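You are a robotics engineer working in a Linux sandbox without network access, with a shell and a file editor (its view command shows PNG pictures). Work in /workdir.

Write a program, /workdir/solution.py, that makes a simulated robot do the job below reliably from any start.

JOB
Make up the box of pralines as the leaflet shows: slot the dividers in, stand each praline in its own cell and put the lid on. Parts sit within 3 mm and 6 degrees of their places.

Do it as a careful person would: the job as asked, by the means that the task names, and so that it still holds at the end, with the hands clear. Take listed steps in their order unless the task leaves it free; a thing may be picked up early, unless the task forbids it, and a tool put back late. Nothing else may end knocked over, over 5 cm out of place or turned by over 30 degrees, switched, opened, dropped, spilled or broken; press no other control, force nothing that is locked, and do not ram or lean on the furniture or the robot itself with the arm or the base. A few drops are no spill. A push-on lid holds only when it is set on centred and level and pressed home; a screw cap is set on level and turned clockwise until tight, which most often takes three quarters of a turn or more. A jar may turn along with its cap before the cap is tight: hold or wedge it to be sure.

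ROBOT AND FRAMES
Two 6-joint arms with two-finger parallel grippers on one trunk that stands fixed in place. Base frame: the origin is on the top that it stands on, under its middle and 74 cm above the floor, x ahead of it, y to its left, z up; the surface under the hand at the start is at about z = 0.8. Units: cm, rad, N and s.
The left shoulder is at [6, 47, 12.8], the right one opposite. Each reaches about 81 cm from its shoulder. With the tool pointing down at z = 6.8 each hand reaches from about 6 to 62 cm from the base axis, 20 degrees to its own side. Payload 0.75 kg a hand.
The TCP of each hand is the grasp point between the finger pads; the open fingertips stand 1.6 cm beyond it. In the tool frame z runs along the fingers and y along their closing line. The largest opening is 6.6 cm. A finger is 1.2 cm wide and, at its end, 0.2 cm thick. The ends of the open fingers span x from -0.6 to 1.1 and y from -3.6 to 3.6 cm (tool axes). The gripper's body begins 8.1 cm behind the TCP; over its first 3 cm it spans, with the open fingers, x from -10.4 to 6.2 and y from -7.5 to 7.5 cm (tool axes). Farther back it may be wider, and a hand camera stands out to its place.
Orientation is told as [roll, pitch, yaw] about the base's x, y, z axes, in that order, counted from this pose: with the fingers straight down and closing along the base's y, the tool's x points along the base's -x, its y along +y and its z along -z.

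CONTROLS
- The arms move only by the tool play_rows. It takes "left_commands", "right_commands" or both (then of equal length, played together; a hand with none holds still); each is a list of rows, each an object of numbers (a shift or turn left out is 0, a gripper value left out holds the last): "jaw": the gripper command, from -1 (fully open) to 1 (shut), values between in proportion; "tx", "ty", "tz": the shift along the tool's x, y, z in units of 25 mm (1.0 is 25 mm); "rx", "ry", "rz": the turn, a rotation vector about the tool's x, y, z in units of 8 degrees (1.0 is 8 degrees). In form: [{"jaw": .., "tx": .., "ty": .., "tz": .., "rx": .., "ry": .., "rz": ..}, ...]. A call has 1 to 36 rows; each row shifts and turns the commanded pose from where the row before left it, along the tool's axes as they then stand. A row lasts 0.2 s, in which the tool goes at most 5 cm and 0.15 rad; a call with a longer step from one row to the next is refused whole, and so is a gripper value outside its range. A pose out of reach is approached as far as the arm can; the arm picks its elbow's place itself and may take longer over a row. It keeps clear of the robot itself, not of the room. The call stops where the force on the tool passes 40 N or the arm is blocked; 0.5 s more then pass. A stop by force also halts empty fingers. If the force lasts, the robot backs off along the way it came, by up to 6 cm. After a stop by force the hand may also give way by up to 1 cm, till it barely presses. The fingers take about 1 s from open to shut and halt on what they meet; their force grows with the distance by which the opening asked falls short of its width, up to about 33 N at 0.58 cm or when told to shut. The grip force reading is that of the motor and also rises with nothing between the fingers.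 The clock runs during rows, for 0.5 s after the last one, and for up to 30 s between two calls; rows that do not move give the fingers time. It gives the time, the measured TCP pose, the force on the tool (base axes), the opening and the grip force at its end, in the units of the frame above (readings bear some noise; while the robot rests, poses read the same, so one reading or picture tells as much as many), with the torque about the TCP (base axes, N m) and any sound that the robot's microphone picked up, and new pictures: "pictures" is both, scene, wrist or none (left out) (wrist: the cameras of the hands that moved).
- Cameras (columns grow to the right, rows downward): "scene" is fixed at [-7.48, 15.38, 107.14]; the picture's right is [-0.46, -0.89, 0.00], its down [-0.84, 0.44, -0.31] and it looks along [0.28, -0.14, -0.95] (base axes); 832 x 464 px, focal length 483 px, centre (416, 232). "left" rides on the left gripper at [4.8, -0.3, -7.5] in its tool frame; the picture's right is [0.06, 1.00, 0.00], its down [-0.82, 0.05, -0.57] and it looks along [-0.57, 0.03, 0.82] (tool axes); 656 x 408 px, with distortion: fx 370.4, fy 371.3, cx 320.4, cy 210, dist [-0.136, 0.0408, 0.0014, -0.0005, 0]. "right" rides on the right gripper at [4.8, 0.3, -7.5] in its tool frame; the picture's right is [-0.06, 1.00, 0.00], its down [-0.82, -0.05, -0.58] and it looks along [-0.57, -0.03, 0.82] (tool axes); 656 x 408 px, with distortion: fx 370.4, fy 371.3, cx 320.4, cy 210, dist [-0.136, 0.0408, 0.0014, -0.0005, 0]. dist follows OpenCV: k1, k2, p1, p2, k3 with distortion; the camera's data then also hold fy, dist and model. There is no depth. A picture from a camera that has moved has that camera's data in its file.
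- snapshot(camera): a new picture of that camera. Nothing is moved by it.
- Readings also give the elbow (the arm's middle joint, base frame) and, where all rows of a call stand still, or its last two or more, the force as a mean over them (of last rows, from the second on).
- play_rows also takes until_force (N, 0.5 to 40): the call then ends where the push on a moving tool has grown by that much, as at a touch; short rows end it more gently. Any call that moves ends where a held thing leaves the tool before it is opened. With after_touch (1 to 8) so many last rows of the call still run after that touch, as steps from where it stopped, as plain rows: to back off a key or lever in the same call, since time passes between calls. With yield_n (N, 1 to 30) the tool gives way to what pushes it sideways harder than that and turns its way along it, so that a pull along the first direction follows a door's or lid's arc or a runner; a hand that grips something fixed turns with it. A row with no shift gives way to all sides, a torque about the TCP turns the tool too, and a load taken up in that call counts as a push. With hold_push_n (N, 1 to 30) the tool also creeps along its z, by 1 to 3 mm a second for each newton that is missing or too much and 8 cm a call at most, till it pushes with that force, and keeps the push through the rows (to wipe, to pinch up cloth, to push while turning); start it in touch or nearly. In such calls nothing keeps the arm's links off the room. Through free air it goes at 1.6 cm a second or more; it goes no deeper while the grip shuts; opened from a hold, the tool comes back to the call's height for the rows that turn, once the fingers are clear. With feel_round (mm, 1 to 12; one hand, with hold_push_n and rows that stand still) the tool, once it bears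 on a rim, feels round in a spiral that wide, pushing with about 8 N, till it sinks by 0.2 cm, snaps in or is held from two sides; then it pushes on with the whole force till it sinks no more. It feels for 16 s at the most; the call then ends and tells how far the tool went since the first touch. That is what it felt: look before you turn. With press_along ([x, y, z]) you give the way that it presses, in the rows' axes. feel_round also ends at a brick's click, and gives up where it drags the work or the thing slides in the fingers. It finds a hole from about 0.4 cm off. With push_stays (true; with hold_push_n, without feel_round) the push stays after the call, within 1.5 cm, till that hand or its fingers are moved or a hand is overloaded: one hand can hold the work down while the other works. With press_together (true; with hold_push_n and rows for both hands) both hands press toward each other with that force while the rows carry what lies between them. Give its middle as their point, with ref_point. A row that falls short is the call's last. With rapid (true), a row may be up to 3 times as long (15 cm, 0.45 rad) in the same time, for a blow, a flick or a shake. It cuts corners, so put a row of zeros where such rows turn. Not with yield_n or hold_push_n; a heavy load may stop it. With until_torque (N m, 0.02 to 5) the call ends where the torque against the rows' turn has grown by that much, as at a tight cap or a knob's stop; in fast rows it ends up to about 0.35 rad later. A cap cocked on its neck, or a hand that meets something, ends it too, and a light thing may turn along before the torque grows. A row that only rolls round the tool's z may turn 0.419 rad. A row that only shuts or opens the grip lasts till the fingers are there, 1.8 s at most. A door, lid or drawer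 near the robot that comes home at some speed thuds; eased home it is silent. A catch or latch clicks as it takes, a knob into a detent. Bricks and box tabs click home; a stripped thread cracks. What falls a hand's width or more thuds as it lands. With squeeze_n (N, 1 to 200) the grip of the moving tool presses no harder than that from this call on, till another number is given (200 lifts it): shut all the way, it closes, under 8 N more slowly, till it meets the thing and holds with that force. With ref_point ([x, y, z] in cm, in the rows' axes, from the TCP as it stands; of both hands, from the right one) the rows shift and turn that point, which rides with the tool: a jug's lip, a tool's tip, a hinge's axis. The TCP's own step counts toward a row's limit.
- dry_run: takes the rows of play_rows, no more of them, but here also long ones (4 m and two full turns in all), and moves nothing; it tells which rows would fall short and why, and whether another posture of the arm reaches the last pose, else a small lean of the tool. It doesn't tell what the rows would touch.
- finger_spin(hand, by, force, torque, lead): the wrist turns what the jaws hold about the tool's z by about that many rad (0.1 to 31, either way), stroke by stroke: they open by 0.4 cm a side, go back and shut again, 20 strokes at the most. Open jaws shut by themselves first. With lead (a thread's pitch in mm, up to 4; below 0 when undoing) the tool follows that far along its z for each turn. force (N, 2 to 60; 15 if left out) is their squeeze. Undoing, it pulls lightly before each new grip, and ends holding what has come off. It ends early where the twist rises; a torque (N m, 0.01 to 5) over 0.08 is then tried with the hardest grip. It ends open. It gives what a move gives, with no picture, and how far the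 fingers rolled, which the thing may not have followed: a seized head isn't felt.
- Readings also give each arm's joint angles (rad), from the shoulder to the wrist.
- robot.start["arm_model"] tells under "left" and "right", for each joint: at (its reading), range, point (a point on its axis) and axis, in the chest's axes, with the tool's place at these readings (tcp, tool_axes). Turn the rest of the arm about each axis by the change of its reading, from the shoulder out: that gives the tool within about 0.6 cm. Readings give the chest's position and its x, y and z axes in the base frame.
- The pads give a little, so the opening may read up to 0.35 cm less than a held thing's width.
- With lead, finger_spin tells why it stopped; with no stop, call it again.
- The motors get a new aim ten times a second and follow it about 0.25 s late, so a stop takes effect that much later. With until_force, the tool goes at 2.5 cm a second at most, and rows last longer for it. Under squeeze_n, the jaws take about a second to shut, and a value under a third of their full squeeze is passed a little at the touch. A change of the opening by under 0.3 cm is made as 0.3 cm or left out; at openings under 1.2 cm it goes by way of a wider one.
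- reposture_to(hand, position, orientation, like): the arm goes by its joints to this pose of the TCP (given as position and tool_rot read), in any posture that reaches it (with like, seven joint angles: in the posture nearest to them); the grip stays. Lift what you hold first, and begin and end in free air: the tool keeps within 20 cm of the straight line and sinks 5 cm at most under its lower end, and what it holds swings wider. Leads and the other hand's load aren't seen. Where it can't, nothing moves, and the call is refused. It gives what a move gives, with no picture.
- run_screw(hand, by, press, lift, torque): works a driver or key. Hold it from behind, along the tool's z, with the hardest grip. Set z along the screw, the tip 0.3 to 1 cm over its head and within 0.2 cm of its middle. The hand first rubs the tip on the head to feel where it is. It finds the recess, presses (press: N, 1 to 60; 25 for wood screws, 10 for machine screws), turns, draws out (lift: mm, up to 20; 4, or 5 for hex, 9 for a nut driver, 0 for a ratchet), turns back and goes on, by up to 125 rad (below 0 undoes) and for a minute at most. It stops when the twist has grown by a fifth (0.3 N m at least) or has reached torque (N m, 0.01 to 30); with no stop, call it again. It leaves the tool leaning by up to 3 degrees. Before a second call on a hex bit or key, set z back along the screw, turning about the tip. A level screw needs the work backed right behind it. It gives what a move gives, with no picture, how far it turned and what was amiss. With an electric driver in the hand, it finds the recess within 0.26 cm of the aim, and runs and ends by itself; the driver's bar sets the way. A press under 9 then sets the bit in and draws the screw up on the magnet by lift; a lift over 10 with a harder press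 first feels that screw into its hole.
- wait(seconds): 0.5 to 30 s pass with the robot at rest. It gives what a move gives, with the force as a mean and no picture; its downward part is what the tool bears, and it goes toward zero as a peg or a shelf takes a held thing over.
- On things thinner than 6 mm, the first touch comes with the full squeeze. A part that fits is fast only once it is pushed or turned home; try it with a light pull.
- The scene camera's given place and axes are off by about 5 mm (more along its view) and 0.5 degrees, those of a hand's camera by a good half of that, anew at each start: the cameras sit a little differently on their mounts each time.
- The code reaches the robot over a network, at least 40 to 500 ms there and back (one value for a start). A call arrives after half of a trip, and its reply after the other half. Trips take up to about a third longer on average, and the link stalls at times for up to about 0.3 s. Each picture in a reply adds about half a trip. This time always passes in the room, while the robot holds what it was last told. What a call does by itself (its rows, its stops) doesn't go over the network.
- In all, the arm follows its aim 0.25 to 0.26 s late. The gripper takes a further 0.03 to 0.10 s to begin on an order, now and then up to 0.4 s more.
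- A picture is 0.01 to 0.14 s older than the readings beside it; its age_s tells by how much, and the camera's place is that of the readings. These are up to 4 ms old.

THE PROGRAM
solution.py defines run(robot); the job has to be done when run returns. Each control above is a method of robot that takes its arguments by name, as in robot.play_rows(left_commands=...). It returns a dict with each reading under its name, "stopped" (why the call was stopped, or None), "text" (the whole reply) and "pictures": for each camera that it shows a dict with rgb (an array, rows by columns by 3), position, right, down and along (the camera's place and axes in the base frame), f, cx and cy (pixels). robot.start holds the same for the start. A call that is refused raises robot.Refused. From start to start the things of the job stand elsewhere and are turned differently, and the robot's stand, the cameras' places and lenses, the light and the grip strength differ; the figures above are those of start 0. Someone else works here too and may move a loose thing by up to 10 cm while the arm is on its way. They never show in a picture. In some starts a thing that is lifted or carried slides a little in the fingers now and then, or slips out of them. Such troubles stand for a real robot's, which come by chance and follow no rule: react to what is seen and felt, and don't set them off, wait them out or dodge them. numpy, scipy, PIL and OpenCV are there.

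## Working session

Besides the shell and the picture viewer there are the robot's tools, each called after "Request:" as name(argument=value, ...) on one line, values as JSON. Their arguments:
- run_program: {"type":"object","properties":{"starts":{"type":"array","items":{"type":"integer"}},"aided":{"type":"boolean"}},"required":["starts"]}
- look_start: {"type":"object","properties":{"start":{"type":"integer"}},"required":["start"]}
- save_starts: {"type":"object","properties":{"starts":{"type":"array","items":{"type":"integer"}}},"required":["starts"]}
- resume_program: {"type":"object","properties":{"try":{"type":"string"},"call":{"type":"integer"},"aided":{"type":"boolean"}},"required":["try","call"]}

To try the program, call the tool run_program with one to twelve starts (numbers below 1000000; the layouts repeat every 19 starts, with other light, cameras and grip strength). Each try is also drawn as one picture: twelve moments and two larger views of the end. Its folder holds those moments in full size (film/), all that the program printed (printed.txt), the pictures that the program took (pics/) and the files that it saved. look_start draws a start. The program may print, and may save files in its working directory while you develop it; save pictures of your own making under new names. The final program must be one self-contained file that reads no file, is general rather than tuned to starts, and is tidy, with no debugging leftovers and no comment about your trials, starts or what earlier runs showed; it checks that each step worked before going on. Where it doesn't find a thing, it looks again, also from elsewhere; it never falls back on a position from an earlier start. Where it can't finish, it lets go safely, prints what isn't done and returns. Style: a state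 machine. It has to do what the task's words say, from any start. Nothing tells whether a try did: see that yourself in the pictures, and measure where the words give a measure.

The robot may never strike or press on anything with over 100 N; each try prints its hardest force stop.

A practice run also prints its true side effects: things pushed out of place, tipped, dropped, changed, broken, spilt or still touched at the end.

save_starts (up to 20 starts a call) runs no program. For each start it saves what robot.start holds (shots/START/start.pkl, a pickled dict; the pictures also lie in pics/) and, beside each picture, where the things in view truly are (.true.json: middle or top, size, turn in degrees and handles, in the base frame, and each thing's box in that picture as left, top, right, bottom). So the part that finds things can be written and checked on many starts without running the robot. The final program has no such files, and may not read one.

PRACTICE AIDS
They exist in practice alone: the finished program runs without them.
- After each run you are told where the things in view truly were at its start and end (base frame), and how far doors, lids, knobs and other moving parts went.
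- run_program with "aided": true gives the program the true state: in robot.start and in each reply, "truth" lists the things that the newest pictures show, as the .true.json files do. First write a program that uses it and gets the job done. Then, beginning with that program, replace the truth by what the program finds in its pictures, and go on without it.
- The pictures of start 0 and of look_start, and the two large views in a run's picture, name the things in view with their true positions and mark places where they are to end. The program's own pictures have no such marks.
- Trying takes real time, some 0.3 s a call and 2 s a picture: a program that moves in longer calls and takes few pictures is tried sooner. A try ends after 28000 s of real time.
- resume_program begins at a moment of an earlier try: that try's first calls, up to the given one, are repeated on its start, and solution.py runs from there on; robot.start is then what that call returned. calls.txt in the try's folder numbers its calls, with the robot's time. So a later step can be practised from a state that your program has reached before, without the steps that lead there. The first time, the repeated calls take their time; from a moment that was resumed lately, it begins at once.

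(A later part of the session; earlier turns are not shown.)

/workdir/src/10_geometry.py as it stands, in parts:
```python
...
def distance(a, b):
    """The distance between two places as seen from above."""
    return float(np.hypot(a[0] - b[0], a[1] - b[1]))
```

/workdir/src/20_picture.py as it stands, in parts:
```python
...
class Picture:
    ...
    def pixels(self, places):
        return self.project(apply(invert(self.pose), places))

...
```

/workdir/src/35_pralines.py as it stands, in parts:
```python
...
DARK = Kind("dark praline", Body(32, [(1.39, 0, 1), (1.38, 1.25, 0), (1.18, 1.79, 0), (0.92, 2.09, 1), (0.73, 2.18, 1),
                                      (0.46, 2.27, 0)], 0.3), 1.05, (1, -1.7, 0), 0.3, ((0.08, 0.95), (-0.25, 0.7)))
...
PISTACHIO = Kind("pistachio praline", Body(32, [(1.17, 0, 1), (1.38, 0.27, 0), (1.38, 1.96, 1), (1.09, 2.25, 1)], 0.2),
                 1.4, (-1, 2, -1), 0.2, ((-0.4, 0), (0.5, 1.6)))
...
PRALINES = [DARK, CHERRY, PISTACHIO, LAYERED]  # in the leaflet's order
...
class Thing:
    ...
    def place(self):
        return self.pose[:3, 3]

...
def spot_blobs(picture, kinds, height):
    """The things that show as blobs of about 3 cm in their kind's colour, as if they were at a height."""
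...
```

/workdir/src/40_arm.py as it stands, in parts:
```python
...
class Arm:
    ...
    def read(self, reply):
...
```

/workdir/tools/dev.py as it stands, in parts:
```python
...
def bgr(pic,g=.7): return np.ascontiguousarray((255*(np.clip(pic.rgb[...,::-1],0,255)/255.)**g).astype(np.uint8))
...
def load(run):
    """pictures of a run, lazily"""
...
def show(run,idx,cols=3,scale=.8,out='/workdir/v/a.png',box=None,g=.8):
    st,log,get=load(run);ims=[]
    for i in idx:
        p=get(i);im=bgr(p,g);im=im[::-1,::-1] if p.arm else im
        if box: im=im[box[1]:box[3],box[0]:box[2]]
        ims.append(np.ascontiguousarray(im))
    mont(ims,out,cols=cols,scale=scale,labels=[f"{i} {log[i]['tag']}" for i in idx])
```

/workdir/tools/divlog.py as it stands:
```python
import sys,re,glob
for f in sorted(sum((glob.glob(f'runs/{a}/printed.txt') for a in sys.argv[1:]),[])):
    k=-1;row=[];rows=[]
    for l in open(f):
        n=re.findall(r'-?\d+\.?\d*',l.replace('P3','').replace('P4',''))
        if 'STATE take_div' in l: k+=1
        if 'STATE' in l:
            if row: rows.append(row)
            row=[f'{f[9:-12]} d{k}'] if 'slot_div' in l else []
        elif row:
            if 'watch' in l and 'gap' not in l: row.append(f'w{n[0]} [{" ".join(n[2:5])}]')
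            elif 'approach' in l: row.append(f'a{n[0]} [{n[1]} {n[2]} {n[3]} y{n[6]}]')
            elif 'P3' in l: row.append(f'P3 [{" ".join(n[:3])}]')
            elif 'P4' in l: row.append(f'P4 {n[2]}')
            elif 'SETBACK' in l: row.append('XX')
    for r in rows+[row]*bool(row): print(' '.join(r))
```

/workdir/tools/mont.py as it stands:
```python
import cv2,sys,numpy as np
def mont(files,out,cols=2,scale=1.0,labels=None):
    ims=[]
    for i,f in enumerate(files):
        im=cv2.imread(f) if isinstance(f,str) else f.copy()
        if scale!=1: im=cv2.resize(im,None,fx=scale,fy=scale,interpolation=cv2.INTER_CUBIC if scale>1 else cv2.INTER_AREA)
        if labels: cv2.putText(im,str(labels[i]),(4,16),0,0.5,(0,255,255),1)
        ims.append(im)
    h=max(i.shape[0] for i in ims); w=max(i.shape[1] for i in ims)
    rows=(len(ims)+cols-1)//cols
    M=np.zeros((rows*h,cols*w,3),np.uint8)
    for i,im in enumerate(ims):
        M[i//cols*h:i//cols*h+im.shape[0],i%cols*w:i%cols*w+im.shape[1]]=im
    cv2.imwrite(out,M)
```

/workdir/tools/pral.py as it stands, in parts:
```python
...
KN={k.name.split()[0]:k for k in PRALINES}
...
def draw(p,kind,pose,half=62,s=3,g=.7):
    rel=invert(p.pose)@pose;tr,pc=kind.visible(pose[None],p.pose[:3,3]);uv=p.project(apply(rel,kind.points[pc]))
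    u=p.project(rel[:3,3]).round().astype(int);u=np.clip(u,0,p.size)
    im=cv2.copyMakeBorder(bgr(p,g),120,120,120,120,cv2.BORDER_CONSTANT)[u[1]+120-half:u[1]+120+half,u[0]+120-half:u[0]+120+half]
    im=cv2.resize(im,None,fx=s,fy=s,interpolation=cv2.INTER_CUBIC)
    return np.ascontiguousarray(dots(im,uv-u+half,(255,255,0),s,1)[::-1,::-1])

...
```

View /workdir/runs/018_start38/film.png

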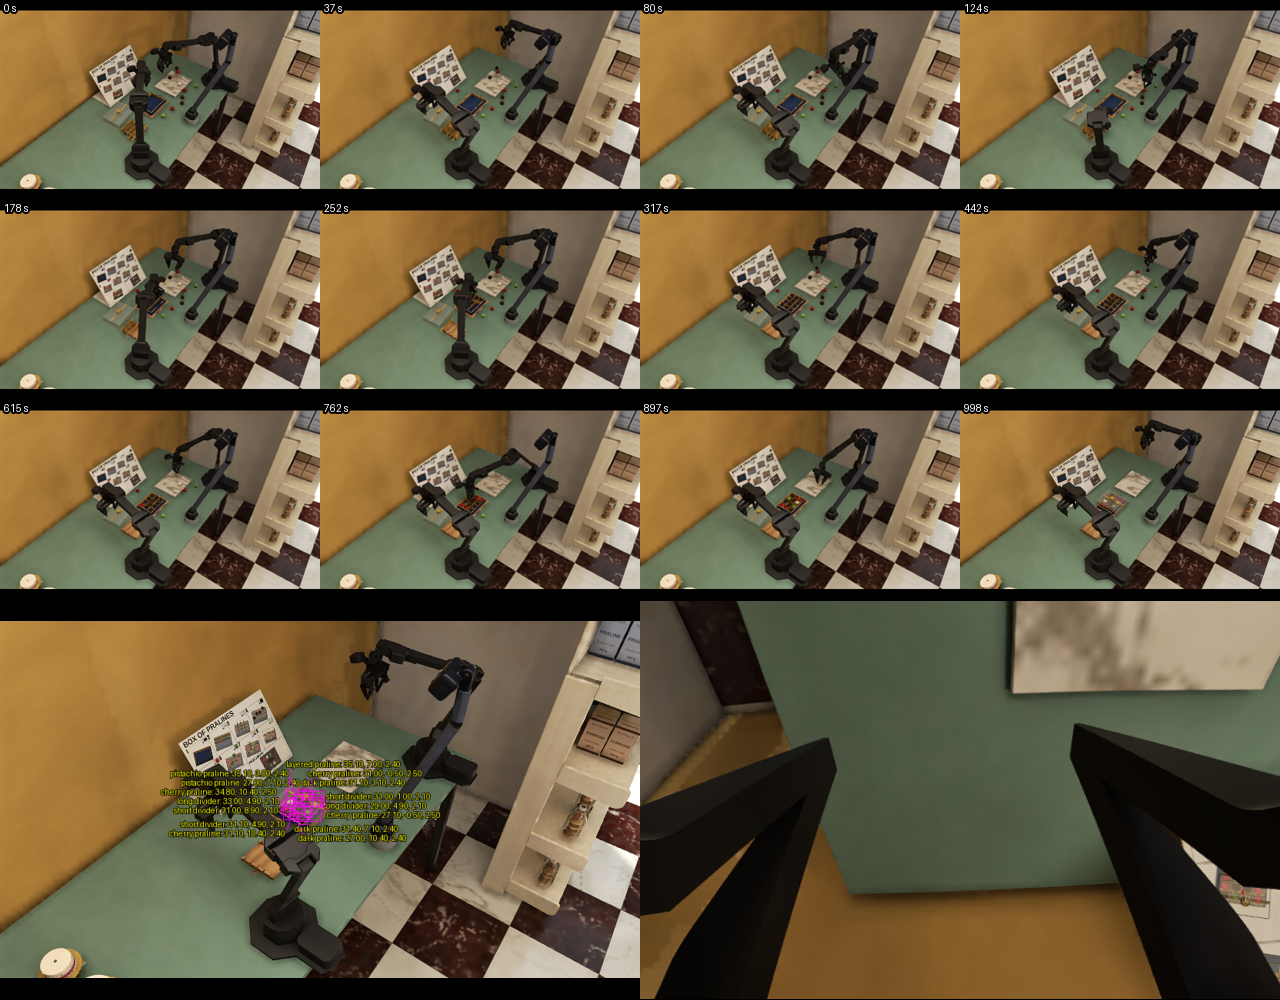

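```bash
cd /workdir && tail -32 runs/018_start38/printed.txt | cut -c1-220; python - <<'EOF'
exec(open('tools/dev.py').read())
st,log,get=load('018_start38');n=len(log)
show('018_start38',[n-9,n-7,n-6,n-5,n-4,n-3],cols=3,scale=.8)
EOF
```

```text
  before 132 8.25 [ 0.2  -0.17 -0.04  0.02 -0.    0.26]
  approach 1 [ 0.25 -0.2   0.17 -0.    0.08 -0.69]
  grip 2.32 3.0
STATE put 435 900.1
  held 133 5.43 2.3 [-0.04  0.02 -0.09  0.06  0.    0.  ]
  locate box 133 0.93 54 [-0.88  0.22  0.17]
  rise 0.15
  approach 2 [-0.44 -0.03 -0.89 -0.43  0.22  0.04]
  opened 2.7
STATE check_cell 441 911.9
  locate box 134 0.88 86 [-0.61  0.24  0.18]
  CELL layered praline (4.0, 2.0) 134 6.66 [ 0.28 -1.09  0.12 -0.01 -0.   -0.33]
STATE choose 443 913.3
STATE inspect 443 913.3
  inspect 135 [('li', 12.7, array([44.15, 26.36,  4.31]), 0)] expected [44.19 26.33  4.18]
  plan left 1.03 (0, 0) [31.64  4.8   5.33] [0.] [array([-0.  ,  0.  , 33.08]), array([  0.03,   0.02, -31.41])]
STATE take 451 935.6
  before 138 12.59 [ 0.36  0.19 -1.38  0.01 -0.03 -0.02]
  approach 2 [-0.23  0.48 -0.06  0.25  0.25 -0.09]
  grip 3.14 8.3
STATE put_lid 458 950.3
  held 139 10.85 3.14 [ 0.25  0.18  0.15 -1.   -0.18  0.17]
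  locate box 139 0.69 84 [0.08 1.63 0.78]
  approach 3 [-0.67  0.43 -1.5   0.22  0.13  0.18]
  lid 1.5 [ 1.45 -1.24 19.85 -0.63 -0.3  -0.03] [2.2, -3.2, 11.7] 
  lid 1.0 [ 1.73 -1.66 16.51 -0.82 -0.68  0.22] [-2.2, 2.1, 10.9] 
  lid 0.5 [ 2.15 -1.93 16.11 -1.21 -0.4   0.06] [1.5, -2.4, 19.0] 
  lid 0 [ 2.93 -2.66 16.2  -1.61 -0.85 -0.08] [2.3, -3.0, 24.1] 
  lid -0.4 [ 3.41 -2.98 16.19 -1.96 -1.3  -0.1 ] [-0.4, 2.6, 27.7] 
STATE finish 478 991.9
calls 480 clock 998.2
                                                                                                                                                                                                                            
```

View /workdir/v/a.png

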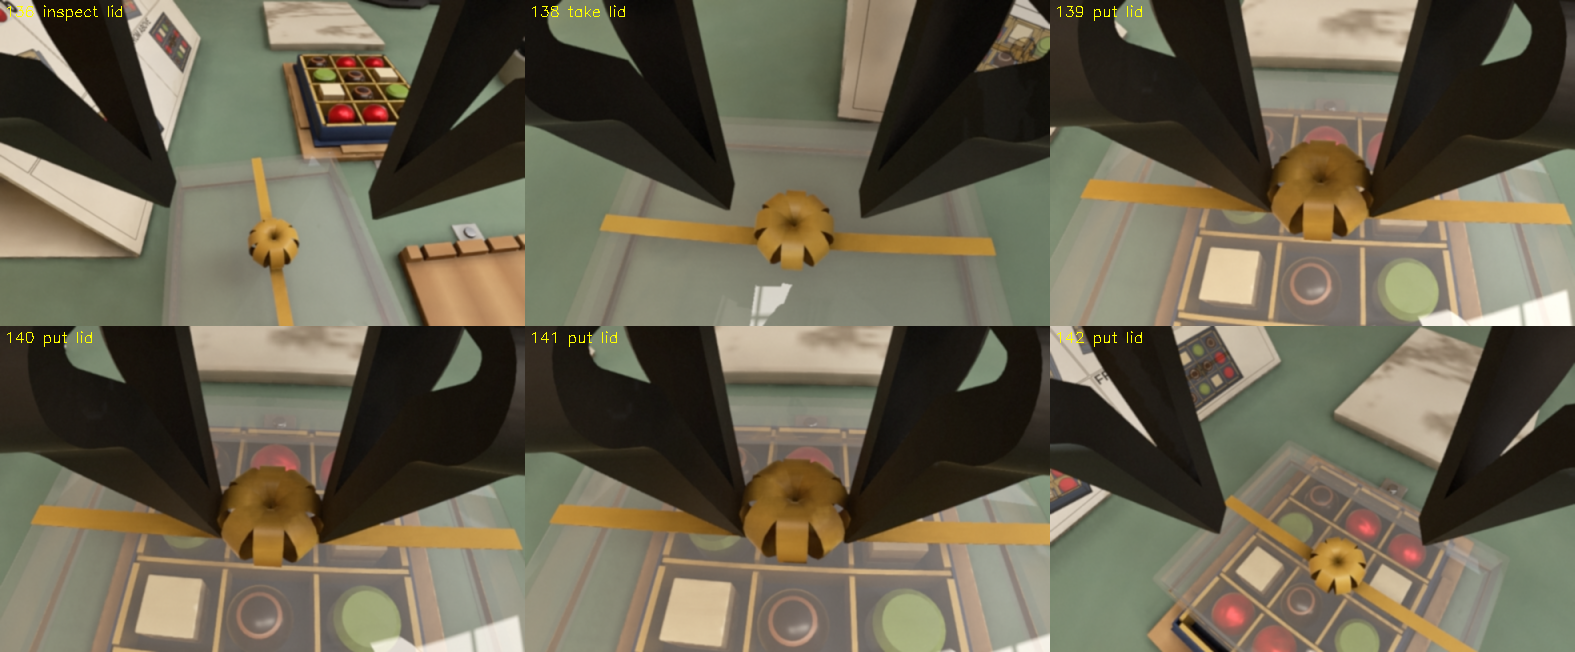

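```bash
cd /workdir && sed -n '/STATE choose/,$p' runs/018_start41/printed.txt | cut -c1-210 | grep -v "approach\|locate\|STATE" | head -70; echo; echo ==== 75; tail -42 runs/018_start75/printed.txt | cut -c1-200
```

```text
  inspect 54 [('pi', 9.7, array([ 19.25, -26.94,   1.34]), 0), ('da', 11.2, array([ 19.2 , -32.57,   1.27]), 0)] expected [ 19.31 -32.43   1.13]
  plan right 0.8 (4.0, -6.0) [35.48  4.48  2.33] [0.04] [array([-0.05, -9.  , -0.33]), array([ -2.26,  -8.71, -14.53])]
  before 57 9.97 [ 0.07 -0.31 -0.02 -0.02  0.03  0.  ]
  grip 2.73 2.4
  held 58 5.78 2.73 [ 0.01  0.07 -0.84 -0.03  0.03 -0.  ]
  rise 0.75
  opened 3.13
  CELL dark praline (4.0, -6.0) 59 6.47 [-0.04 -0.1   0.04 -0.03 -0.02 -0.  ]
  inspect 60 [('da', 11.0, array([ 26.48, -16.11,   2.64]), 0)] expected [ 26.49 -15.96   2.52]
  plan right 2.35 (0.0, -2.0) [31.44  8.44  2.33] [0.03] [array([ 0.5 , -8.99,  3.18]), array([ -3.03,  -8.47, -19.68])]
  before 63 9.77 [ 0.03 -0.16 -1.18 -0.02  0.03 -0.  ]
  grip 2.73 2.3
  held 64 5.62 2.73 [ 0.09  0.01  0.6  -0.01 -0.   -0.  ]
  rise 0.6
  opened 3.13
  CELL dark praline (0.0, -2.0) 65 5.96 [ 0.27  0.69  2.5  -0.01 -0.01  0.  ]
  inspect 66 [] expected [ 12.72 -15.29   1.12]
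SETBACK the dark praline is not where it was
  inspect 70 [('da', 10.1, array([49.68, -8.65,  1.2 ]), 0), ('ch', 2.1, array([43.21, -7.22,  1.59]), 0)] expected [48.65 -9.51  2.54]
  plan right 5.64 (0.0, 2.0) [31.39 12.44  2.33] [0.05] [array([ -3.87, -26.72,  -8.25]), array([ -9.83, -25.15, -21.36])]
  before 73 8.07 [-0.62 -0.95 -0.1  -0.01  0.02 -0.  ]
  grip 2.7 2.5
  held 74 3.69 2.7 [ 0.08  0.14  0.18  0.   -0.   -0.  ]
  rise 0.95
  opened 3.1
  CELL dark praline (0.0, 2.0) 75 1.81 [ 0.67  0.86  2.48  0.   -0.01  0.  ]
  inspect 76 [] expected [30.8  31.31  1.13]
SETBACK the dark praline is not where it was
SETBACK no dark praline is in sight
things [('la', 51, array([20.,  3.])), ('li', 42, array([50., 47.])), ('la', 41, array([ 35., -17.])), ('da', 27, array([ 13., -15.])), ('pi', 25, array([ 19., -27.])), ('pi', 24, array([42., 15.])), ('ch', 13,
  inspect 91 [] expected [ 12.7  -15.41   1.11]
SETBACK the dark praline is not where it was
SETBACK no dark praline is in sight
things [('la', 59, array([19.,  3.])), ('da', 44, array([ 13., -15.])), ('li', 34, array([50., 46.])), ('la', 30, array([ 35., -16.])), ('pi', 25, array([ 19., -27.])), ('pi', 20, array([42., 16.])), ('ch', 13,
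  inspect 106 [] expected [ 12.68 -15.33   1.14]
SETBACK the dark praline is not where it was
SETBACK no way was found to move the dark praline
SETBACK no way was found to move the dark praline
SETBACK no way was found to move the dark praline
SETBACK no way was found to move the dark praline
SETBACK no way was found to move the dark praline
calls 321 clock 624.8
                                                                                                                                                                                                                  

==== 75
  watch 0.79 179 slip [-0.92 -0.23 -0.07] at [ 2.18  3.66 91.54  4.38  0.32 -0.2 ]
  locate box 44 0.91 194 [-1.08  0.44  1.9 ]
  approach 2 [ 0.63 -0.3   1.11  0.03 -0.36  0.01]
  P3 [-0.62  1.96  1.36  0.11  0.09 -0.08] [1.0, -3.2, 4.7]
  P4 [-0.06 -0.4  -0.7  -0.13  0.13 -0.11] [3.6, -2.9, 11.8]
  locate box 45 0.66 212 [-2.44  0.15 -2.15]
  watch 0.92 108 slip [-0.08  0.64  0.2 ] at [-0.01 -0.48 -0.06  0.08  0.05  0.  ]
STATE take_divider 131 242.8
  locate rack 46 1.0 45 [ 0.76  0.07 -0.32]
  approach 1 [ 0.44  0.88 -0.09 -0.28  0.05 -0.15]
  grip 0.11 23.9
STATE slot_divider 137 255.2
  locate box 47 0.88 252 [-1.99  1.32  0.69]
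  locate box 48 0.83 290 [-2.44  0.23 -2.35]
  watch 0.68 158 slip [-1.67 -0.9   0.15] at [ 1.8   3.78 89.51  4.64  0.53 -0.24]
  locate box 49 0.91 183 [-1.68  0.27  1.21]
  approach 1 [-0.63 -0.09 -0.78 -0.22  0.17 -0.12]
  P3 [-1.51  1.35  2.57  0.1   0.16  0.2 ] [-4.6, 3.3, 10.7]
  P4 [-1.56 -1.64 11.59 -0.48  1.18  0.27] [-5.1, 7.5, 32.2]
SETBACK the divider did not go into its slots
STATE slot_divider 146 274.2
  locate box 50 0.91 255 [-1.93  1.07  0.45]
  locate box 51 0.81 285 [-2.28  0.09 -2.26]
  watch 0.5 114 slip [ 1.7  -1.4   4.82] at [ 1.43  7.54 86.82  9.68  0.38 -0.14]
SETBACK the divider is not in the fingers
STATE slot_divider 149 276.0
  locate box 52 0.93 261 [-2.06  0.97  0.58]
  locate box 53 0.82 285 [-2.4   0.06 -2.31]
  watch 0.45 102 slip [ 1.24 -2.96  2.55] at [ 1.44  7.16 86.13  6.91  0.18  0.02]
SETBACK the divider is not in the fingers
STATE slot_divider 152 278.6
  locate box 54 0.92 261 [-1.99  1.16  0.65]
  locate box 55 0.82 288 [-2.37  0.03 -2.37]
  watch 0.55 127 slip [ 1.49 -0.31  6.16] at [ 1.29  6.94 90.41 10.71  0.65 -0.33]
SETBACK the divider is not in the fingers
STATE slot_divider 155 281.1
  locate box 56 0.9 265 [-2.14  1.14  0.63]
  locate box 57 0.82 288 [-2.31  0.06 -2.37]
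  watch 0.41 95 slip [ 0.53 -4.22  0.84] at [ 2.19  5.06 86.37  5.06  0.4   0.2 ]
SETBACK the divider is not in the fingers
calls 158 clock 283.6
                                                                                                                                                                                                        
```

```bash
cd /workdir && sed -n '/STATE choose/,$p' runs/018_start39/printed.txt | cut -c1-190 | grep -v "approach\|locate\|STATE\|opened\|plan" | head -120; grep -c . runs/018_start39/printed.txt; grep SETBACK runs/018_start*/printed.txt
```

```text
  inspect 51 [('da', 10.0, array([ 23.71, -22.85,   2.49]), 0)] expected [ 23.92 -22.37   2.51]
  before 54 9.68 [ 0.21  0.13  0.09 -0.01  0.03 -0.  ]
  grip 2.7 2.6
  held 55 4.85 2.7 [-0.14 -1.01  0.78 -0.04  0.04  0.  ]
  rise 0.8
  CELL dark praline (4.0, -6.0) 56 0.82 [ 0.82  2.59  0.01 -0.   -0.    0.  ]
  inspect 57 [('da', 8.9, array([35.84, -2.17,  1.41]), 0)] expected [35.84 -1.8   1.12]
  before 60 8.97 [ 0.63  0.97 -1.21 -0.01  0.03  0.  ]
  grip 2.7 3.3
  held 61 5.57 2.68 [-0.23 -1.13  1.35 -0.03  0.03 -0.  ]
  rise 1.0
  CELL dark praline (0.0, -2.0) 62 7.12 [ 0.49  1.04  0.03 -0.04  0.   -0.  ]
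  inspect 63 [('da', 9.3, array([ 33.41, -40.91,   1.1 ]), 0)] expected [ 33.75 -40.62   1.12]
  before 66 9.53 [-0.04 -0.21  0.05  0.    0.03  0.  ]
  grip 2.7 4.0
  held 67 5.12 2.7 [-0.02 -0.14  1.12 -0.03  0.03 -0.  ]
  rise 0.45
  CELL dark praline (0.0, 2.0) 68 7.12 [1.29 2.22 0.05 0.02 0.04 0.  ]
  inspect 69 [('da', 7.4, array([  5.7 , -10.3 ,   1.22]), 0)] expected [  5.99 -10.63   2.54]
  before 72 9.84 [-0.73 -0.82 -1.51  0.02  0.02 -0.  ]
  grip 2.68 3.7
  held 73 4.94 2.68 [ 0.07  0.02 -0.05  0.03  0.04 -0.  ]
  rise 0.7
  CELL dark praline (-4.0, 6.0) 74 7.06 [ 0.03 -0.34 -2.47 -0.02 -0.   -0.  ]
  inspect 75 [('ch', 3.4, array([ 15.73, -34.68,   2.32]), 0)] expected [ 15.84 -33.66   1.24]
  before 78 3.19 [-0.24  0.51 -0.07 -0.   -0.    0.  ]
  grip 2.58 3.3
  held 79 1.62 2.58 [-0.07 -1.32  1.5   0.   -0.    0.  ]
  rise 0.7
  CELL cherry praline (0.0, -6.0) 80 3.27 [-0.97  0.29  2.55  0.   -0.   -0.  ]
  inspect 81 [('ch', 2.9, array([ 32.61, -18.64,   1.27]), 0)] expected [ 32.73 -18.21   1.21]
  before 84 3.35 [ 0.88 -0.11 -0.05 -0.   -0.   -0.  ]
  grip 2.54 8.1
  held 85 1.6 2.6 [ 0.99 -0.2   1.12 -0.    0.    0.  ]
  rise 0.6
  CELL cherry praline (-4.0, -6.0) 86 3.6 [-1.67 -1.03  2.58  0.   -0.   -0.  ]
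  inspect 87 [('ch', 3.0, array([38.39, -7.94,  1.47]), 0)] expected [38.61 -7.92  1.22]
  before 90 2.83 [ 0.55 -0.63 -0.05 -0.    0.   -0.  ]
  grip 2.66 1.5
  held 91 1.76 2.66 [-0.34 -0.32 -1.07 -0.    0.    0.  ]
  rise 0.3
  CELL cherry praline (4.0, 6.0) 92 2.32 [ 0.56 -1.3   2.57 -0.    0.    0.  ]
  inspect 93 [('ch', 2.8, array([  8.42, -28.81,   0.99]), 0)] expected [  8.45 -28.34   1.22]
  before 96 3.35 [ 0.9  -0.9  -1.41 -0.   -0.    0.  ]
  grip 2.66 3.1
  held 97 1.99 2.66 [-0.02 -0.04  1.82  0.    0.   -0.  ]
  rise 0.6
  CELL cherry praline (0.0, 6.0) 98 3.37 [-1.33 -1.1   2.57  0.   -0.   -0.  ]
  inspect 99 [('pi', 9.2, array([ 37.84, -24.36,   1.35]), 0)] expected [ 38.26 -23.88   1.15]
  before 102 9.18 [-0.37 -0.51  1.11 -0.01  0.01  0.  ]
  grip 2.76 2.5
  held 103 8.08 2.76 [ 0.2   0.19 -1.08  0.    0.02  0.  ]
  rise 0.15
  CELL pistachio praline (4.0, -2.0) 104 9.59 [2.29 0.83 0.07 0.01 0.01 0.  ]
  inspect 105 [('pi', 7.1, array([  6.27, -17.34,   1.22]), 180)] expected [  6.33 -16.99   2.56]
  before 108 8.67 [ 0.35  1.18  1.54 -0.    0.    0.  ]
  grip 2.72 4.5
  held 109 2.76 2.72 [ 0.08  0.84 -0.06  0.    0.    0.  ]
  rise 0.15
  inspect 110 [] expected [ 41.   -39.     1.12]
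SETBACK the pistachio praline is not where it was
SETBACK no pistachio praline is in sight
things [('li', 51, array([34., 30.])), ('la', 51, array([ 32., -27.])), ('la', 33, array([  1., -23.])), ('pi', 15, array([ 39., -39.]))]
  inspect 125 [('pi', 7.1, array([ 40.57, -38.61,   1.67]), 90)] expected [ 39.29 -38.78   2.54]
  before 128 6.59 [ 3.5   1.2   0.5  -0.   -0.   -0.02]
  grip 2.72 3.4
  held 129 4.86 2.72 [-0.08 -0.   -0.1  -0.    0.02 -0.01]
  rise 0.15
  inspect 130 [] expected [ 41.   -36.     1.12]
SETBACK the pistachio praline is not where it was
SETBACK no pistachio praline is in sight
things [('la', 64, array([ 32., -27.])), ('li', 45, array([34., 30.])), ('pi', 26, array([ 41., -36.]))]
  inspect 145 [('pi', 9.8, array([ 41.12, -36.01,   1.33]), 0)] expected [ 40.99 -35.89   1.12]
  before 148 9.68 [ 0.35  0.12  0.08  0.    0.   -0.  ]
  grip 2.72 4.1
  held 149 7.82 2.72 [ 0.98  0.13  0.51  0.02 -0.02  0.  ]
  rise 0.7
  CELL pistachio praline (-4.0, 2.0) 150 10.98 [-1.38 -0.77  2.47  0.    0.    0.  ]
  inspect 151 [('la', 9.1, array([ 31.4 , -27.39,   1.31]), 0)] expected [ 31.68 -27.47   1.18]
  before 154 8.93 [ 0.27 -0.08  0.02  0.02 -0.02 -0.07]
  grip 2.28 3.3
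  held 155 5.33 2.28 [-0.02  1.41 -1.04 -0.01  0.    0.  ]
  rise 0.15
  CELL layered praline (-4.0, -2.0) 156 8.42 [ 0.24 -0.7   2.49  0.04 -0.    0.54]
SETBACK no layered praline is in sight
things [('li', 51, array([34., 30.])), ('la', 42, array([  1., -23.]))]
  inspect 168 [('la', 10.3, array([  1.32, -23.62,   1.07]), 0)] expected [  0.63 -23.18   1.1 ]
  before 171 7.72 [-0.24  0.22  0.17  0.02 -0.   -0.12]
  grip 2.22 7.9
  held 172 5.49 2.28 [-0.05 -0.05  0.24  0.02  0.01 -0.01]
  rise 0.15
  CELL layered praline (4.0, 2.0) 173 8.4 [ 0.36 -0.38  2.5   0.03 -0.   -0.15]
  inspect 174 [('li', 11.4, array([33.49, 30.45,  4.47]), 0)] expected [33.6  30.48  4.21]
  before 177 12.65 [ 0.69  0.43 -0.07  0.03 -0.03 -0.03]
  grip 3.12 8.2
  held 178 10.1 3.12 [-0.01  0.24 -0.24 -1.3  -0.05 -0.19]
  lid 1.5 [ 1.14 -0.74 19.65 -0.54 -0.28  0.22] [0.8, -5.1, 12.8] 
  lid 1.0 [ 1.42 -1.54 15.8  -0.78 -0.3   0.14] [-2.8, 7.8, 8.5] 
  lid 0.5 [ 1.33 -1.63 15.19 -0.84 -0.37  0.04] [-2.7, 9.1, 15.7] 
  lid 0 [ 1.79 -2.14 15.17 -1.27 -0.39 -0.13] [-1.4, 1.0, 20.3] 
  lid -0.4 [ 2.25 -2.59 15.29 -1.79 -0.63 -0.24] [1.4, -1.5, 28.2] 
calls 590 clock 1165.9
                                                                                                                                                                                              
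356
runs/018_start38/printed.txt:SETBACK the divider did not go into its slots
runs/018_start38/printed.txt:SETBACK the dark praline has moved
runs/018_start38/printed.txt:SETBACK the dark praline is not where it was
runs/018_start39/printed.txt:SETBACK the pistachio praline is not where it was
runs/018_start39/printed.txt:SETBACK no pistachio praline is in sight
runs/018_start39/printed.txt:SETBACK the pistachio praline is not where it was
runs/018_start39/printed.txt:SETBACK no pistachio praline is in sight
runs/018_start39/printed.txt:SETBACK no layered praline is in sight
runs/018_start41/printed.txt:SETBACK the divider did not go into its slots
runs/018_start41/printed.txt:SETBACK the dark praline is not where it was
runs/018_start41/printed.txt:SETBACK the dark praline is not where it was
runs/018_start41/printed.txt:SETBACK no dark praline is in sight
runs/018_start41/printed.txt:SETBACK the dark praline is not where it was
runs/018_start41/printed.txt:SETBACK no dark praline is in sight
runs/018_start41/printed.txt:SETBACK the dark praline is not where it was
runs/018_start41/printed.txt:SETBACK no way was found to move the dark praline
runs/018_start41/printed.txt:SETBACK no way was found to move the dark praline
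runs/018_start41/printed.txt:SETBACK no way was found to move the dark praline
runs/018_start41/printed.txt:SETBACK no way was found to move the dark praline
runs/018_start41/printed.txt:SETBACK no way was found to move the dark praline
runs/018_start75/printed.txt:SETBACK the divider did not go into its slots
runs/018_start75/printed.txt:SETBACK the divider is not in the fingers
runs/018_start75/printed.txt:SETBACK the divider is not in the fingers
runs/018_start75/printed.txt:SETBACK the divider is not in the fingers
runs/018_start75/printed.txt:SETBACK the divider is not in the fingers
```

```bash
cd /workdir && cat > t38.py <<'EOF'
exec(open('tools/pral.py').read())
ims=[];labs=[]
for run,idx,pl,k in [('018_start41',(66,67,68),(12.7,-15.3,1.9),DARK),('018_start39',(110,111,112),(40.5,-38.7,1.9),PISTACHIO),('018_start39',(130,131,132),(41.1,-36,1.9),PISTACHIO),('018_start41',(63,),(26.5,-16.1,2.6),DARK)]:
    st,log,get=load(run)
    for i in idx:
        p=get(i);u=p.pixels(np.array(pl)).astype(int);c=np.log(p.rgb[u[1]-8:u[1]+8,u[0]-8:u[0]+8].mean((0,1))+4)
        print(run,i,u,'ratios',-np.diff(c),np.exp(c),[(b.kind.name[:2],b.place[:2],round(float(b.merit),1)) for b in spot_blobs(p,PRALINES,1.9) if distance(b.place,pl)<4], 'exposure',p.rgb.mean((0,1)))
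        if len(ims)<9: ims.append(np.ascontiguousarray(bgr(p,1)[::-1,::-1]));labs.append(f"{run[-2:]}:{i}")
mont(ims,'v/a.png',cols=3,scale=.6,labels=labs)
EOF
python t38.py
```

```text
018_start41 66 [323 145] ratios [0.26 0.15] [47.35 36.48 31.48] [('da', array([ 13.  , -14.25]), 4.3)] exposure [60.98 63.55 48.38]
018_start41 67 [302 134] ratios [0.13 0.1 ] [79.56 69.94 63.13] [('da', array([ 14.  , -14.25]), 4.9)] exposure [76.15 76.34 61.14]
018_start41 68 [318 139] ratios [0.21 0.13] [58.22 47.23 41.38] [('da', array([ 13.5 , -13.75]), 4.8)] exposure [67.14 67.79 52.79]
018_start39 110 [326 137] ratios [-0.16  0.9 ] [114.14 134.53  54.7 ] [('pi', array([ 40.75, -38.75]), 3.2)] exposure [69.57 75.19 56.31]
018_start39 111 [336 139] ratios [-0.16  0.86] [107.11 125.78  53.12] [('pi', array([ 40.5 , -39.25]), 2.9)] exposure [66.71 68.66 50.79]
018_start39 112 [304 132] ratios [-0.15  0.88] [127.74 147.99  61.55] [('pi', array([ 40.75, -38.5 ]), 3.2)] exposure [69.56 75.58 56.41]
018_start39 130 [315 143] ratios [-0.15  1.17] [ 97.61 113.02  34.91] [('pi', array([ 41.25, -36.  ]), 3.7)] exposure [68.53 73.51 55.07]
018_start39 131 [315 147] ratios [-0.13  1.06] [114.22 130.48  45.1 ] [('pi', array([ 41., -36.]), 3.4)] exposure [73.49 75.42 56.74]
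018_start39 132 [318 146] ratios [-0.16  1.09] [105.1  122.74  41.16] [('pi', array([ 41.25, -36.25]), 3.4)] exposure [66.2  71.29 52.84]
018_start41 63 [314  98] ratios [0.48 0.34] [51.8  32.08 22.77] [('da', array([ 27., -16.]), 4.1)] exposure [89.55 82.47 65.15]
```

View /workdir/v/a.png

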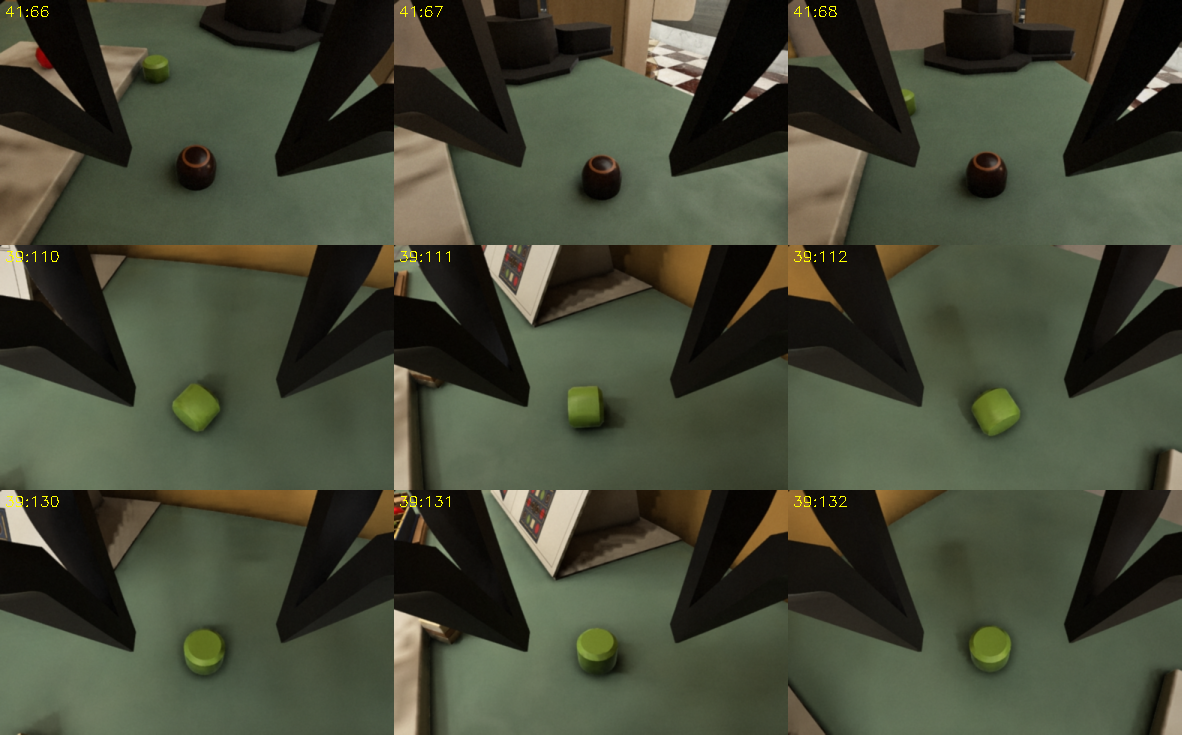

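```bash
cd /workdir && cat > tools/cells.py <<'EOF'
exec(open('/workdir/tools/pral.py').read())
def true_box(log,i):
    for l in log[i::-1]:
        L=[t['centre'] for t in l['truth'] or [] if t['name']=='long divider' and t['centre'][2]<2.4]
        if len(L)==2: return np.mean(L,0)
def cells(run):
    st,log,get=load(run)
    for i,l in enumerate(log):
        if 'cell' in l['extra']:
            e=l['extra'];b=true_box(log,min(i+1,len(log)-1));c=b[:2]+e['cell']
            T=[t for m in log[i:i+3] for t in m['truth'] or [] if t['name']==e['kind'] and distance(t['centre'],c)<1.5]
            yield i,e,get,(np.array(T[0]['centre'][:2])-c)*10 if T else None,T[0] if T else None
if __name__=='__main__':
    ims=[];labs=[]
    for run in sys.argv[1:]:
        est=[l for l in open(glob.glob(f'/workdir/runs/{run}')[0]+'/printed.txt') if 'CELL' in l]
        for (i,e,get,d,t),line in zip(cells(run),est):
            print(run[-2:],i,e['kind'][:4],e['cell'],'true',d,t and (t['tilt'],t['yaw'] if 'lay' in e['kind'] else ''),'| est',line.split(')')[1].strip()[3:40])
            k=KN[e['kind'].split()[0]];ims.append(draw(get(i),k.body,e['pose'],75,1));labs.append(f"{run[-2:]}:{i}")
    mont(ims,'/workdir/v/a.png',cols=9,scale=1.15,labels=labs)
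EOF
python tools/cells.py 018_start38 018_start39 018_start41; python tools/divlog.py '018*'
```

```text
38 68 dark (4.0, -6.0) true [ 1. -0.] (0, '') | est 6.79 [ 0.92  0.16  0.01 -0.02  0.01  
38 74 dark (0.0, -2.0) true [1. 2.] (0, '') | est 7.09 [ 0.66  1.59 -0.   -0.02  0.02  
38 80 dark (0.0, 2.0) true [3. 2.] (0, '') | est 1.63 [ 2.28 -0.07  0.    0.01 -0.01 -
38 86 dark (-4.0, 6.0) true [1. 1.] (0, '') | est 6.01 [-0.9   1.8   2.5  -0.01  0.01 -
38 92 cher (4.0, 6.0) true [-2.  0.] (0, '') | est 3.89 [-2.46  0.08  2.55 -0.   -0.    
38 98 cher (0.0, -6.0) true [1. 1.] (0, '') | est 3.35 [ 0.6   0.18  2.58  0.   -0.   -
38 104 cher (-4.0, -6.0) true [1. 2.] (0, '') | est  1.67 [ 0.29  0.42  2.53 -0.   -0.   
38 110 cher (0.0, 6.0) true [1. 2.] (0, '') | est  1.43 [ 0.97  1.97  0.02 -0.   -0.   
38 116 pist (4.0, -2.0) true [0.5 1. ] (0, '') | est  9.26 [-0.5   0.24  2.49  0.   -0.01 
38 122 pist (-4.0, 2.0) true [-0.5  2. ] (0, '') | est  10.24 [-0.79  1.92  2.44 -0.01 -0.01
38 128 laye (-4.0, -2.0) true None None | est  8.35 [-0.16 -0.32  2.46  0.04  0.   
38 134 laye (4.0, 2.0) true [0.  0.5] (0, -90.0) | est  6.66 [ 0.28 -1.09  0.12 -0.01 -0.   
39 56 dark (4.0, -6.0) true [3. 3.] (0, '') | est 0.82 [ 0.82  2.59  0.01 -0.   -0.    
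39 62 dark (0.0, -2.0) true [0.5 1. ] (0, '') | est 7.12 [ 0.49  1.04  0.03 -0.04  0.   -
39 68 dark (0.0, 2.0) true [2. 2.] (0, '') | est 7.12 [1.29 2.22 0.05 0.02 0.04 0.  ]
39 74 dark (-4.0, 6.0) true [-1.  0.] (0, '') | est 7.06 [ 0.03 -0.34 -2.47 -0.02 -0.   -
39 80 cher (0.0, -6.0) true [-0.5  1. ] (0, '') | est 3.27 [-0.97  0.29  2.55  0.   -0.   -
39 86 cher (-4.0, -6.0) true [-2.5 -1. ] (0, '') | est 3.6 [-1.67 -1.03  2.58  0.   -0.   -0
39 92 cher (4.0, 6.0) true [2. 1.] (0, '') | est 2.32 [ 0.56 -1.3   2.57 -0.    0.    
39 98 cher (0.0, 6.0) true [-1. -1.] (0, '') | est 3.37 [-1.33 -1.1   2.57  0.   -0.   -
39 104 pist (4.0, -2.0) true [2.5 2. ] (0, '') | est  9.59 [2.29 0.83 0.07 0.01 0.01 0.  ]
39 150 pist (-4.0, 2.0) true [-0.5  0. ] (0, '') | est  10.98 [-1.38 -0.77  2.47  0.    0.  
39 156 laye (-4.0, -2.0) true None None | est  8.42 [ 0.24 -0.7   2.49  0.04 -0.   
39 173 laye (4.0, 2.0) true [0. 1.] (0, -90.0) | est  8.4 [ 0.36 -0.38  2.5   0.03 -0.   -
41 59 dark (4.0, -6.0) true [ 0. -0.] (0, '') | est 6.47 [-0.04 -0.1   0.04 -0.03 -0.02 -
41 65 dark (0.0, -2.0) true [1.5 2. ] (0, '') | est 5.96 [ 0.27  0.69  2.5  -0.01 -0.01  
41 75 dark (0.0, 2.0) true [4.5 4. ] (0, '') | est 1.81 [ 0.67  0.86  2.48  0.   -0.01  
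start38 d0 w1.0 [-0.37 0.36 0.14] a2 [0.22 0.45 -1.34 y0.02] P3 [0. 1.09 0.05] P4 -0.54 w1.0 [0.29 0.76 -0.12]
start38 d1 w0.99 [-0.15 0.54 0.14] a2 [0.09 0.26 0.3 y-0.1] P3 [0.14 1.46 1.23] P4 -0.59 w0.91 [-0.31 0.7 -0.04]
start38 d2 w0.97 [0.11 0.14 0.14] a2 [-0.16 0.12 -0.67 y-0.12] P3 [-0.67 1.43 0.44] P4 -0.41 w0.53 [0.37 0.64 -0.23] XX
start38 d2 w0.93 [0.37 -0.22 0.05] a2 [-0.4 0.18 -0.97 y0.03] P3 [-1.46 0.38 1.21] P4 -0.57 w0.59 [1.27 1.02 -0.38]
start38 d3 w0.81 [-0.09 -0.39 0.22] a1 [-0.52 0.23 -0.66 y-0.02] P3 [-0.43 1.44 -0.28] P4 -0.45 w0.59 [0.12 0.34 -0.02]
start38 d4 w0.69 [-0.4 -0.21 0.45] a2 [-0.15 -0.58 0.35 y-0.26] P3 [-0.63 3.91 -0.76] P4 0.87 w0.59 [-1.89 -0.8 0.21]
start39 d0 w0.99 [0.23 0.05 -0.01] a2 [-0.63 0.23 0.03 y-0.12] P3 [-0.34 0.9 -1.48] P4 -0.45 w1.0 [0.94 0.27 0.44]
start39 d1 w0.99 [0.23 -0.05 0.17] a2 [0.07 -0.67 -1.19 y-0.08] P3 [0.04 1.55 0.28] P4 -0.85 w0.92 [-0.2 0.83 0.06]
start39 d2 w0.91 [0.48 -1.35 -0.1] a5 [-0.23 0.14 -0.89 y-0.1] P3 [-0.38 1. 0.91] P4 -1.59 w0.93 [2.22 1.21 -0.04]
start39 d3 w0.88 [0.07 -0.68 0.01] a1 [-0.28 -0.16 -1.41 y0.16] P3 [-0.46 1.61 0.35] P4 -0.7 w0.64 [0.74 0.63 -0.41]
start39 d4 w0.68 [0.51 0.09 0.31] a3 [0.44 -0.28 -0.72 y0.03] P3 [0.56 1.1 -1.64] P4 -0.95 w0.85 [0.74 0.89 0.11]
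start41 d0 w0.99 [-0.07 0.05 0.2] a2 [0.42 -0.53 -0.01 y0.02] P3 [0.71 0.64 1.62] P4 -0.4 w0.98 [1.05 0.22 -0.12]
start41 d1 w1.0 [0.8 -0.18 -0.07] a4 [0.2 -0.52 1.03 y0.03] P3 [0.42 1.47 -0.01] P4 -0.68 w0.78 [0.72 0.44 -0.08]
start41 d2 w1.0 [0.44 -0.19 -0.03] a1 [0.45 0.37 0.36 y0.03] P3 [0.17 0.21 -0.55] P4 -0.74 w0.96 [1.55 0.61 -0.08]
start41 d3 w0.97 [0.59 0.09 -0.03] a4 [0.47 0.52 -0.66 y-0.11] P3 [-0.88 0.77 2.14] P4 10.33 XX
start41 d3 w0.77 [1.71 0.9 7.6] a3 [-0.02 0.2 -0.81 y0.07] P3 [-0.33 1.08 0.39] P4 -1.29 w0.95 [0.95 1.27 0.21]
start41 d4 w0.69 [0.13 0.31 0.08] a2 [0.23 0.72 -0.03 y0.1] P3 [-0.54 1.43 1.56] P4 -0.69 w0.93 [0.8 0.84 -0.04]
start75 d0 w1.0 [-0.19 -0. 0.27] a3 [0.41 -0.33 -0.35 y-0.13] P3 [0.79 0.88 1.39] P4 -0.73 w0.97 [-0. 0.77 0.07]
start75 d1 w0.9 [0.01 0.15 0.36] a2 [-0.14 0.16 -0.9 y-0.18] P3 [-0.39 2.71 0.66] P4 -0.98 w0.8 [-0.01 1.38 0.5]
start75 d2 w0.98 [-0.06 0.34 -0.05] a3 [0.72 0.48 -0.24 y-0.16] P3 [-0.98 2.24 1.25] P4 -0.57 w1.0 [-0.3 0.43 0.14]
start75 d3 w0.79 [-0.92 -0.23 -0.07] a2 [0.63 -0.3 1.11 y0.01] P3 [-0.62 1.96 1.36] P4 -0.7 w0.92 [-0.08 0.64 0.2]
start75 d4 w0.68 [-1.67 -0.9 0.15] a1 [-0.63 -0.09 -0.78 y-0.12] P3 [-1.51 1.35 2.57] P4 11.59 XX
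start75 d4 w0.5 [1.7 -1.4 4.82] XX
start75 d4 w0.45 [1.24 -2.96 2.55] XX
start75 d4 w0.55 [1.49 -0.31 6.16] XX
start75 d4 w0.41 [0.53 -4.22 0.84] XX
```

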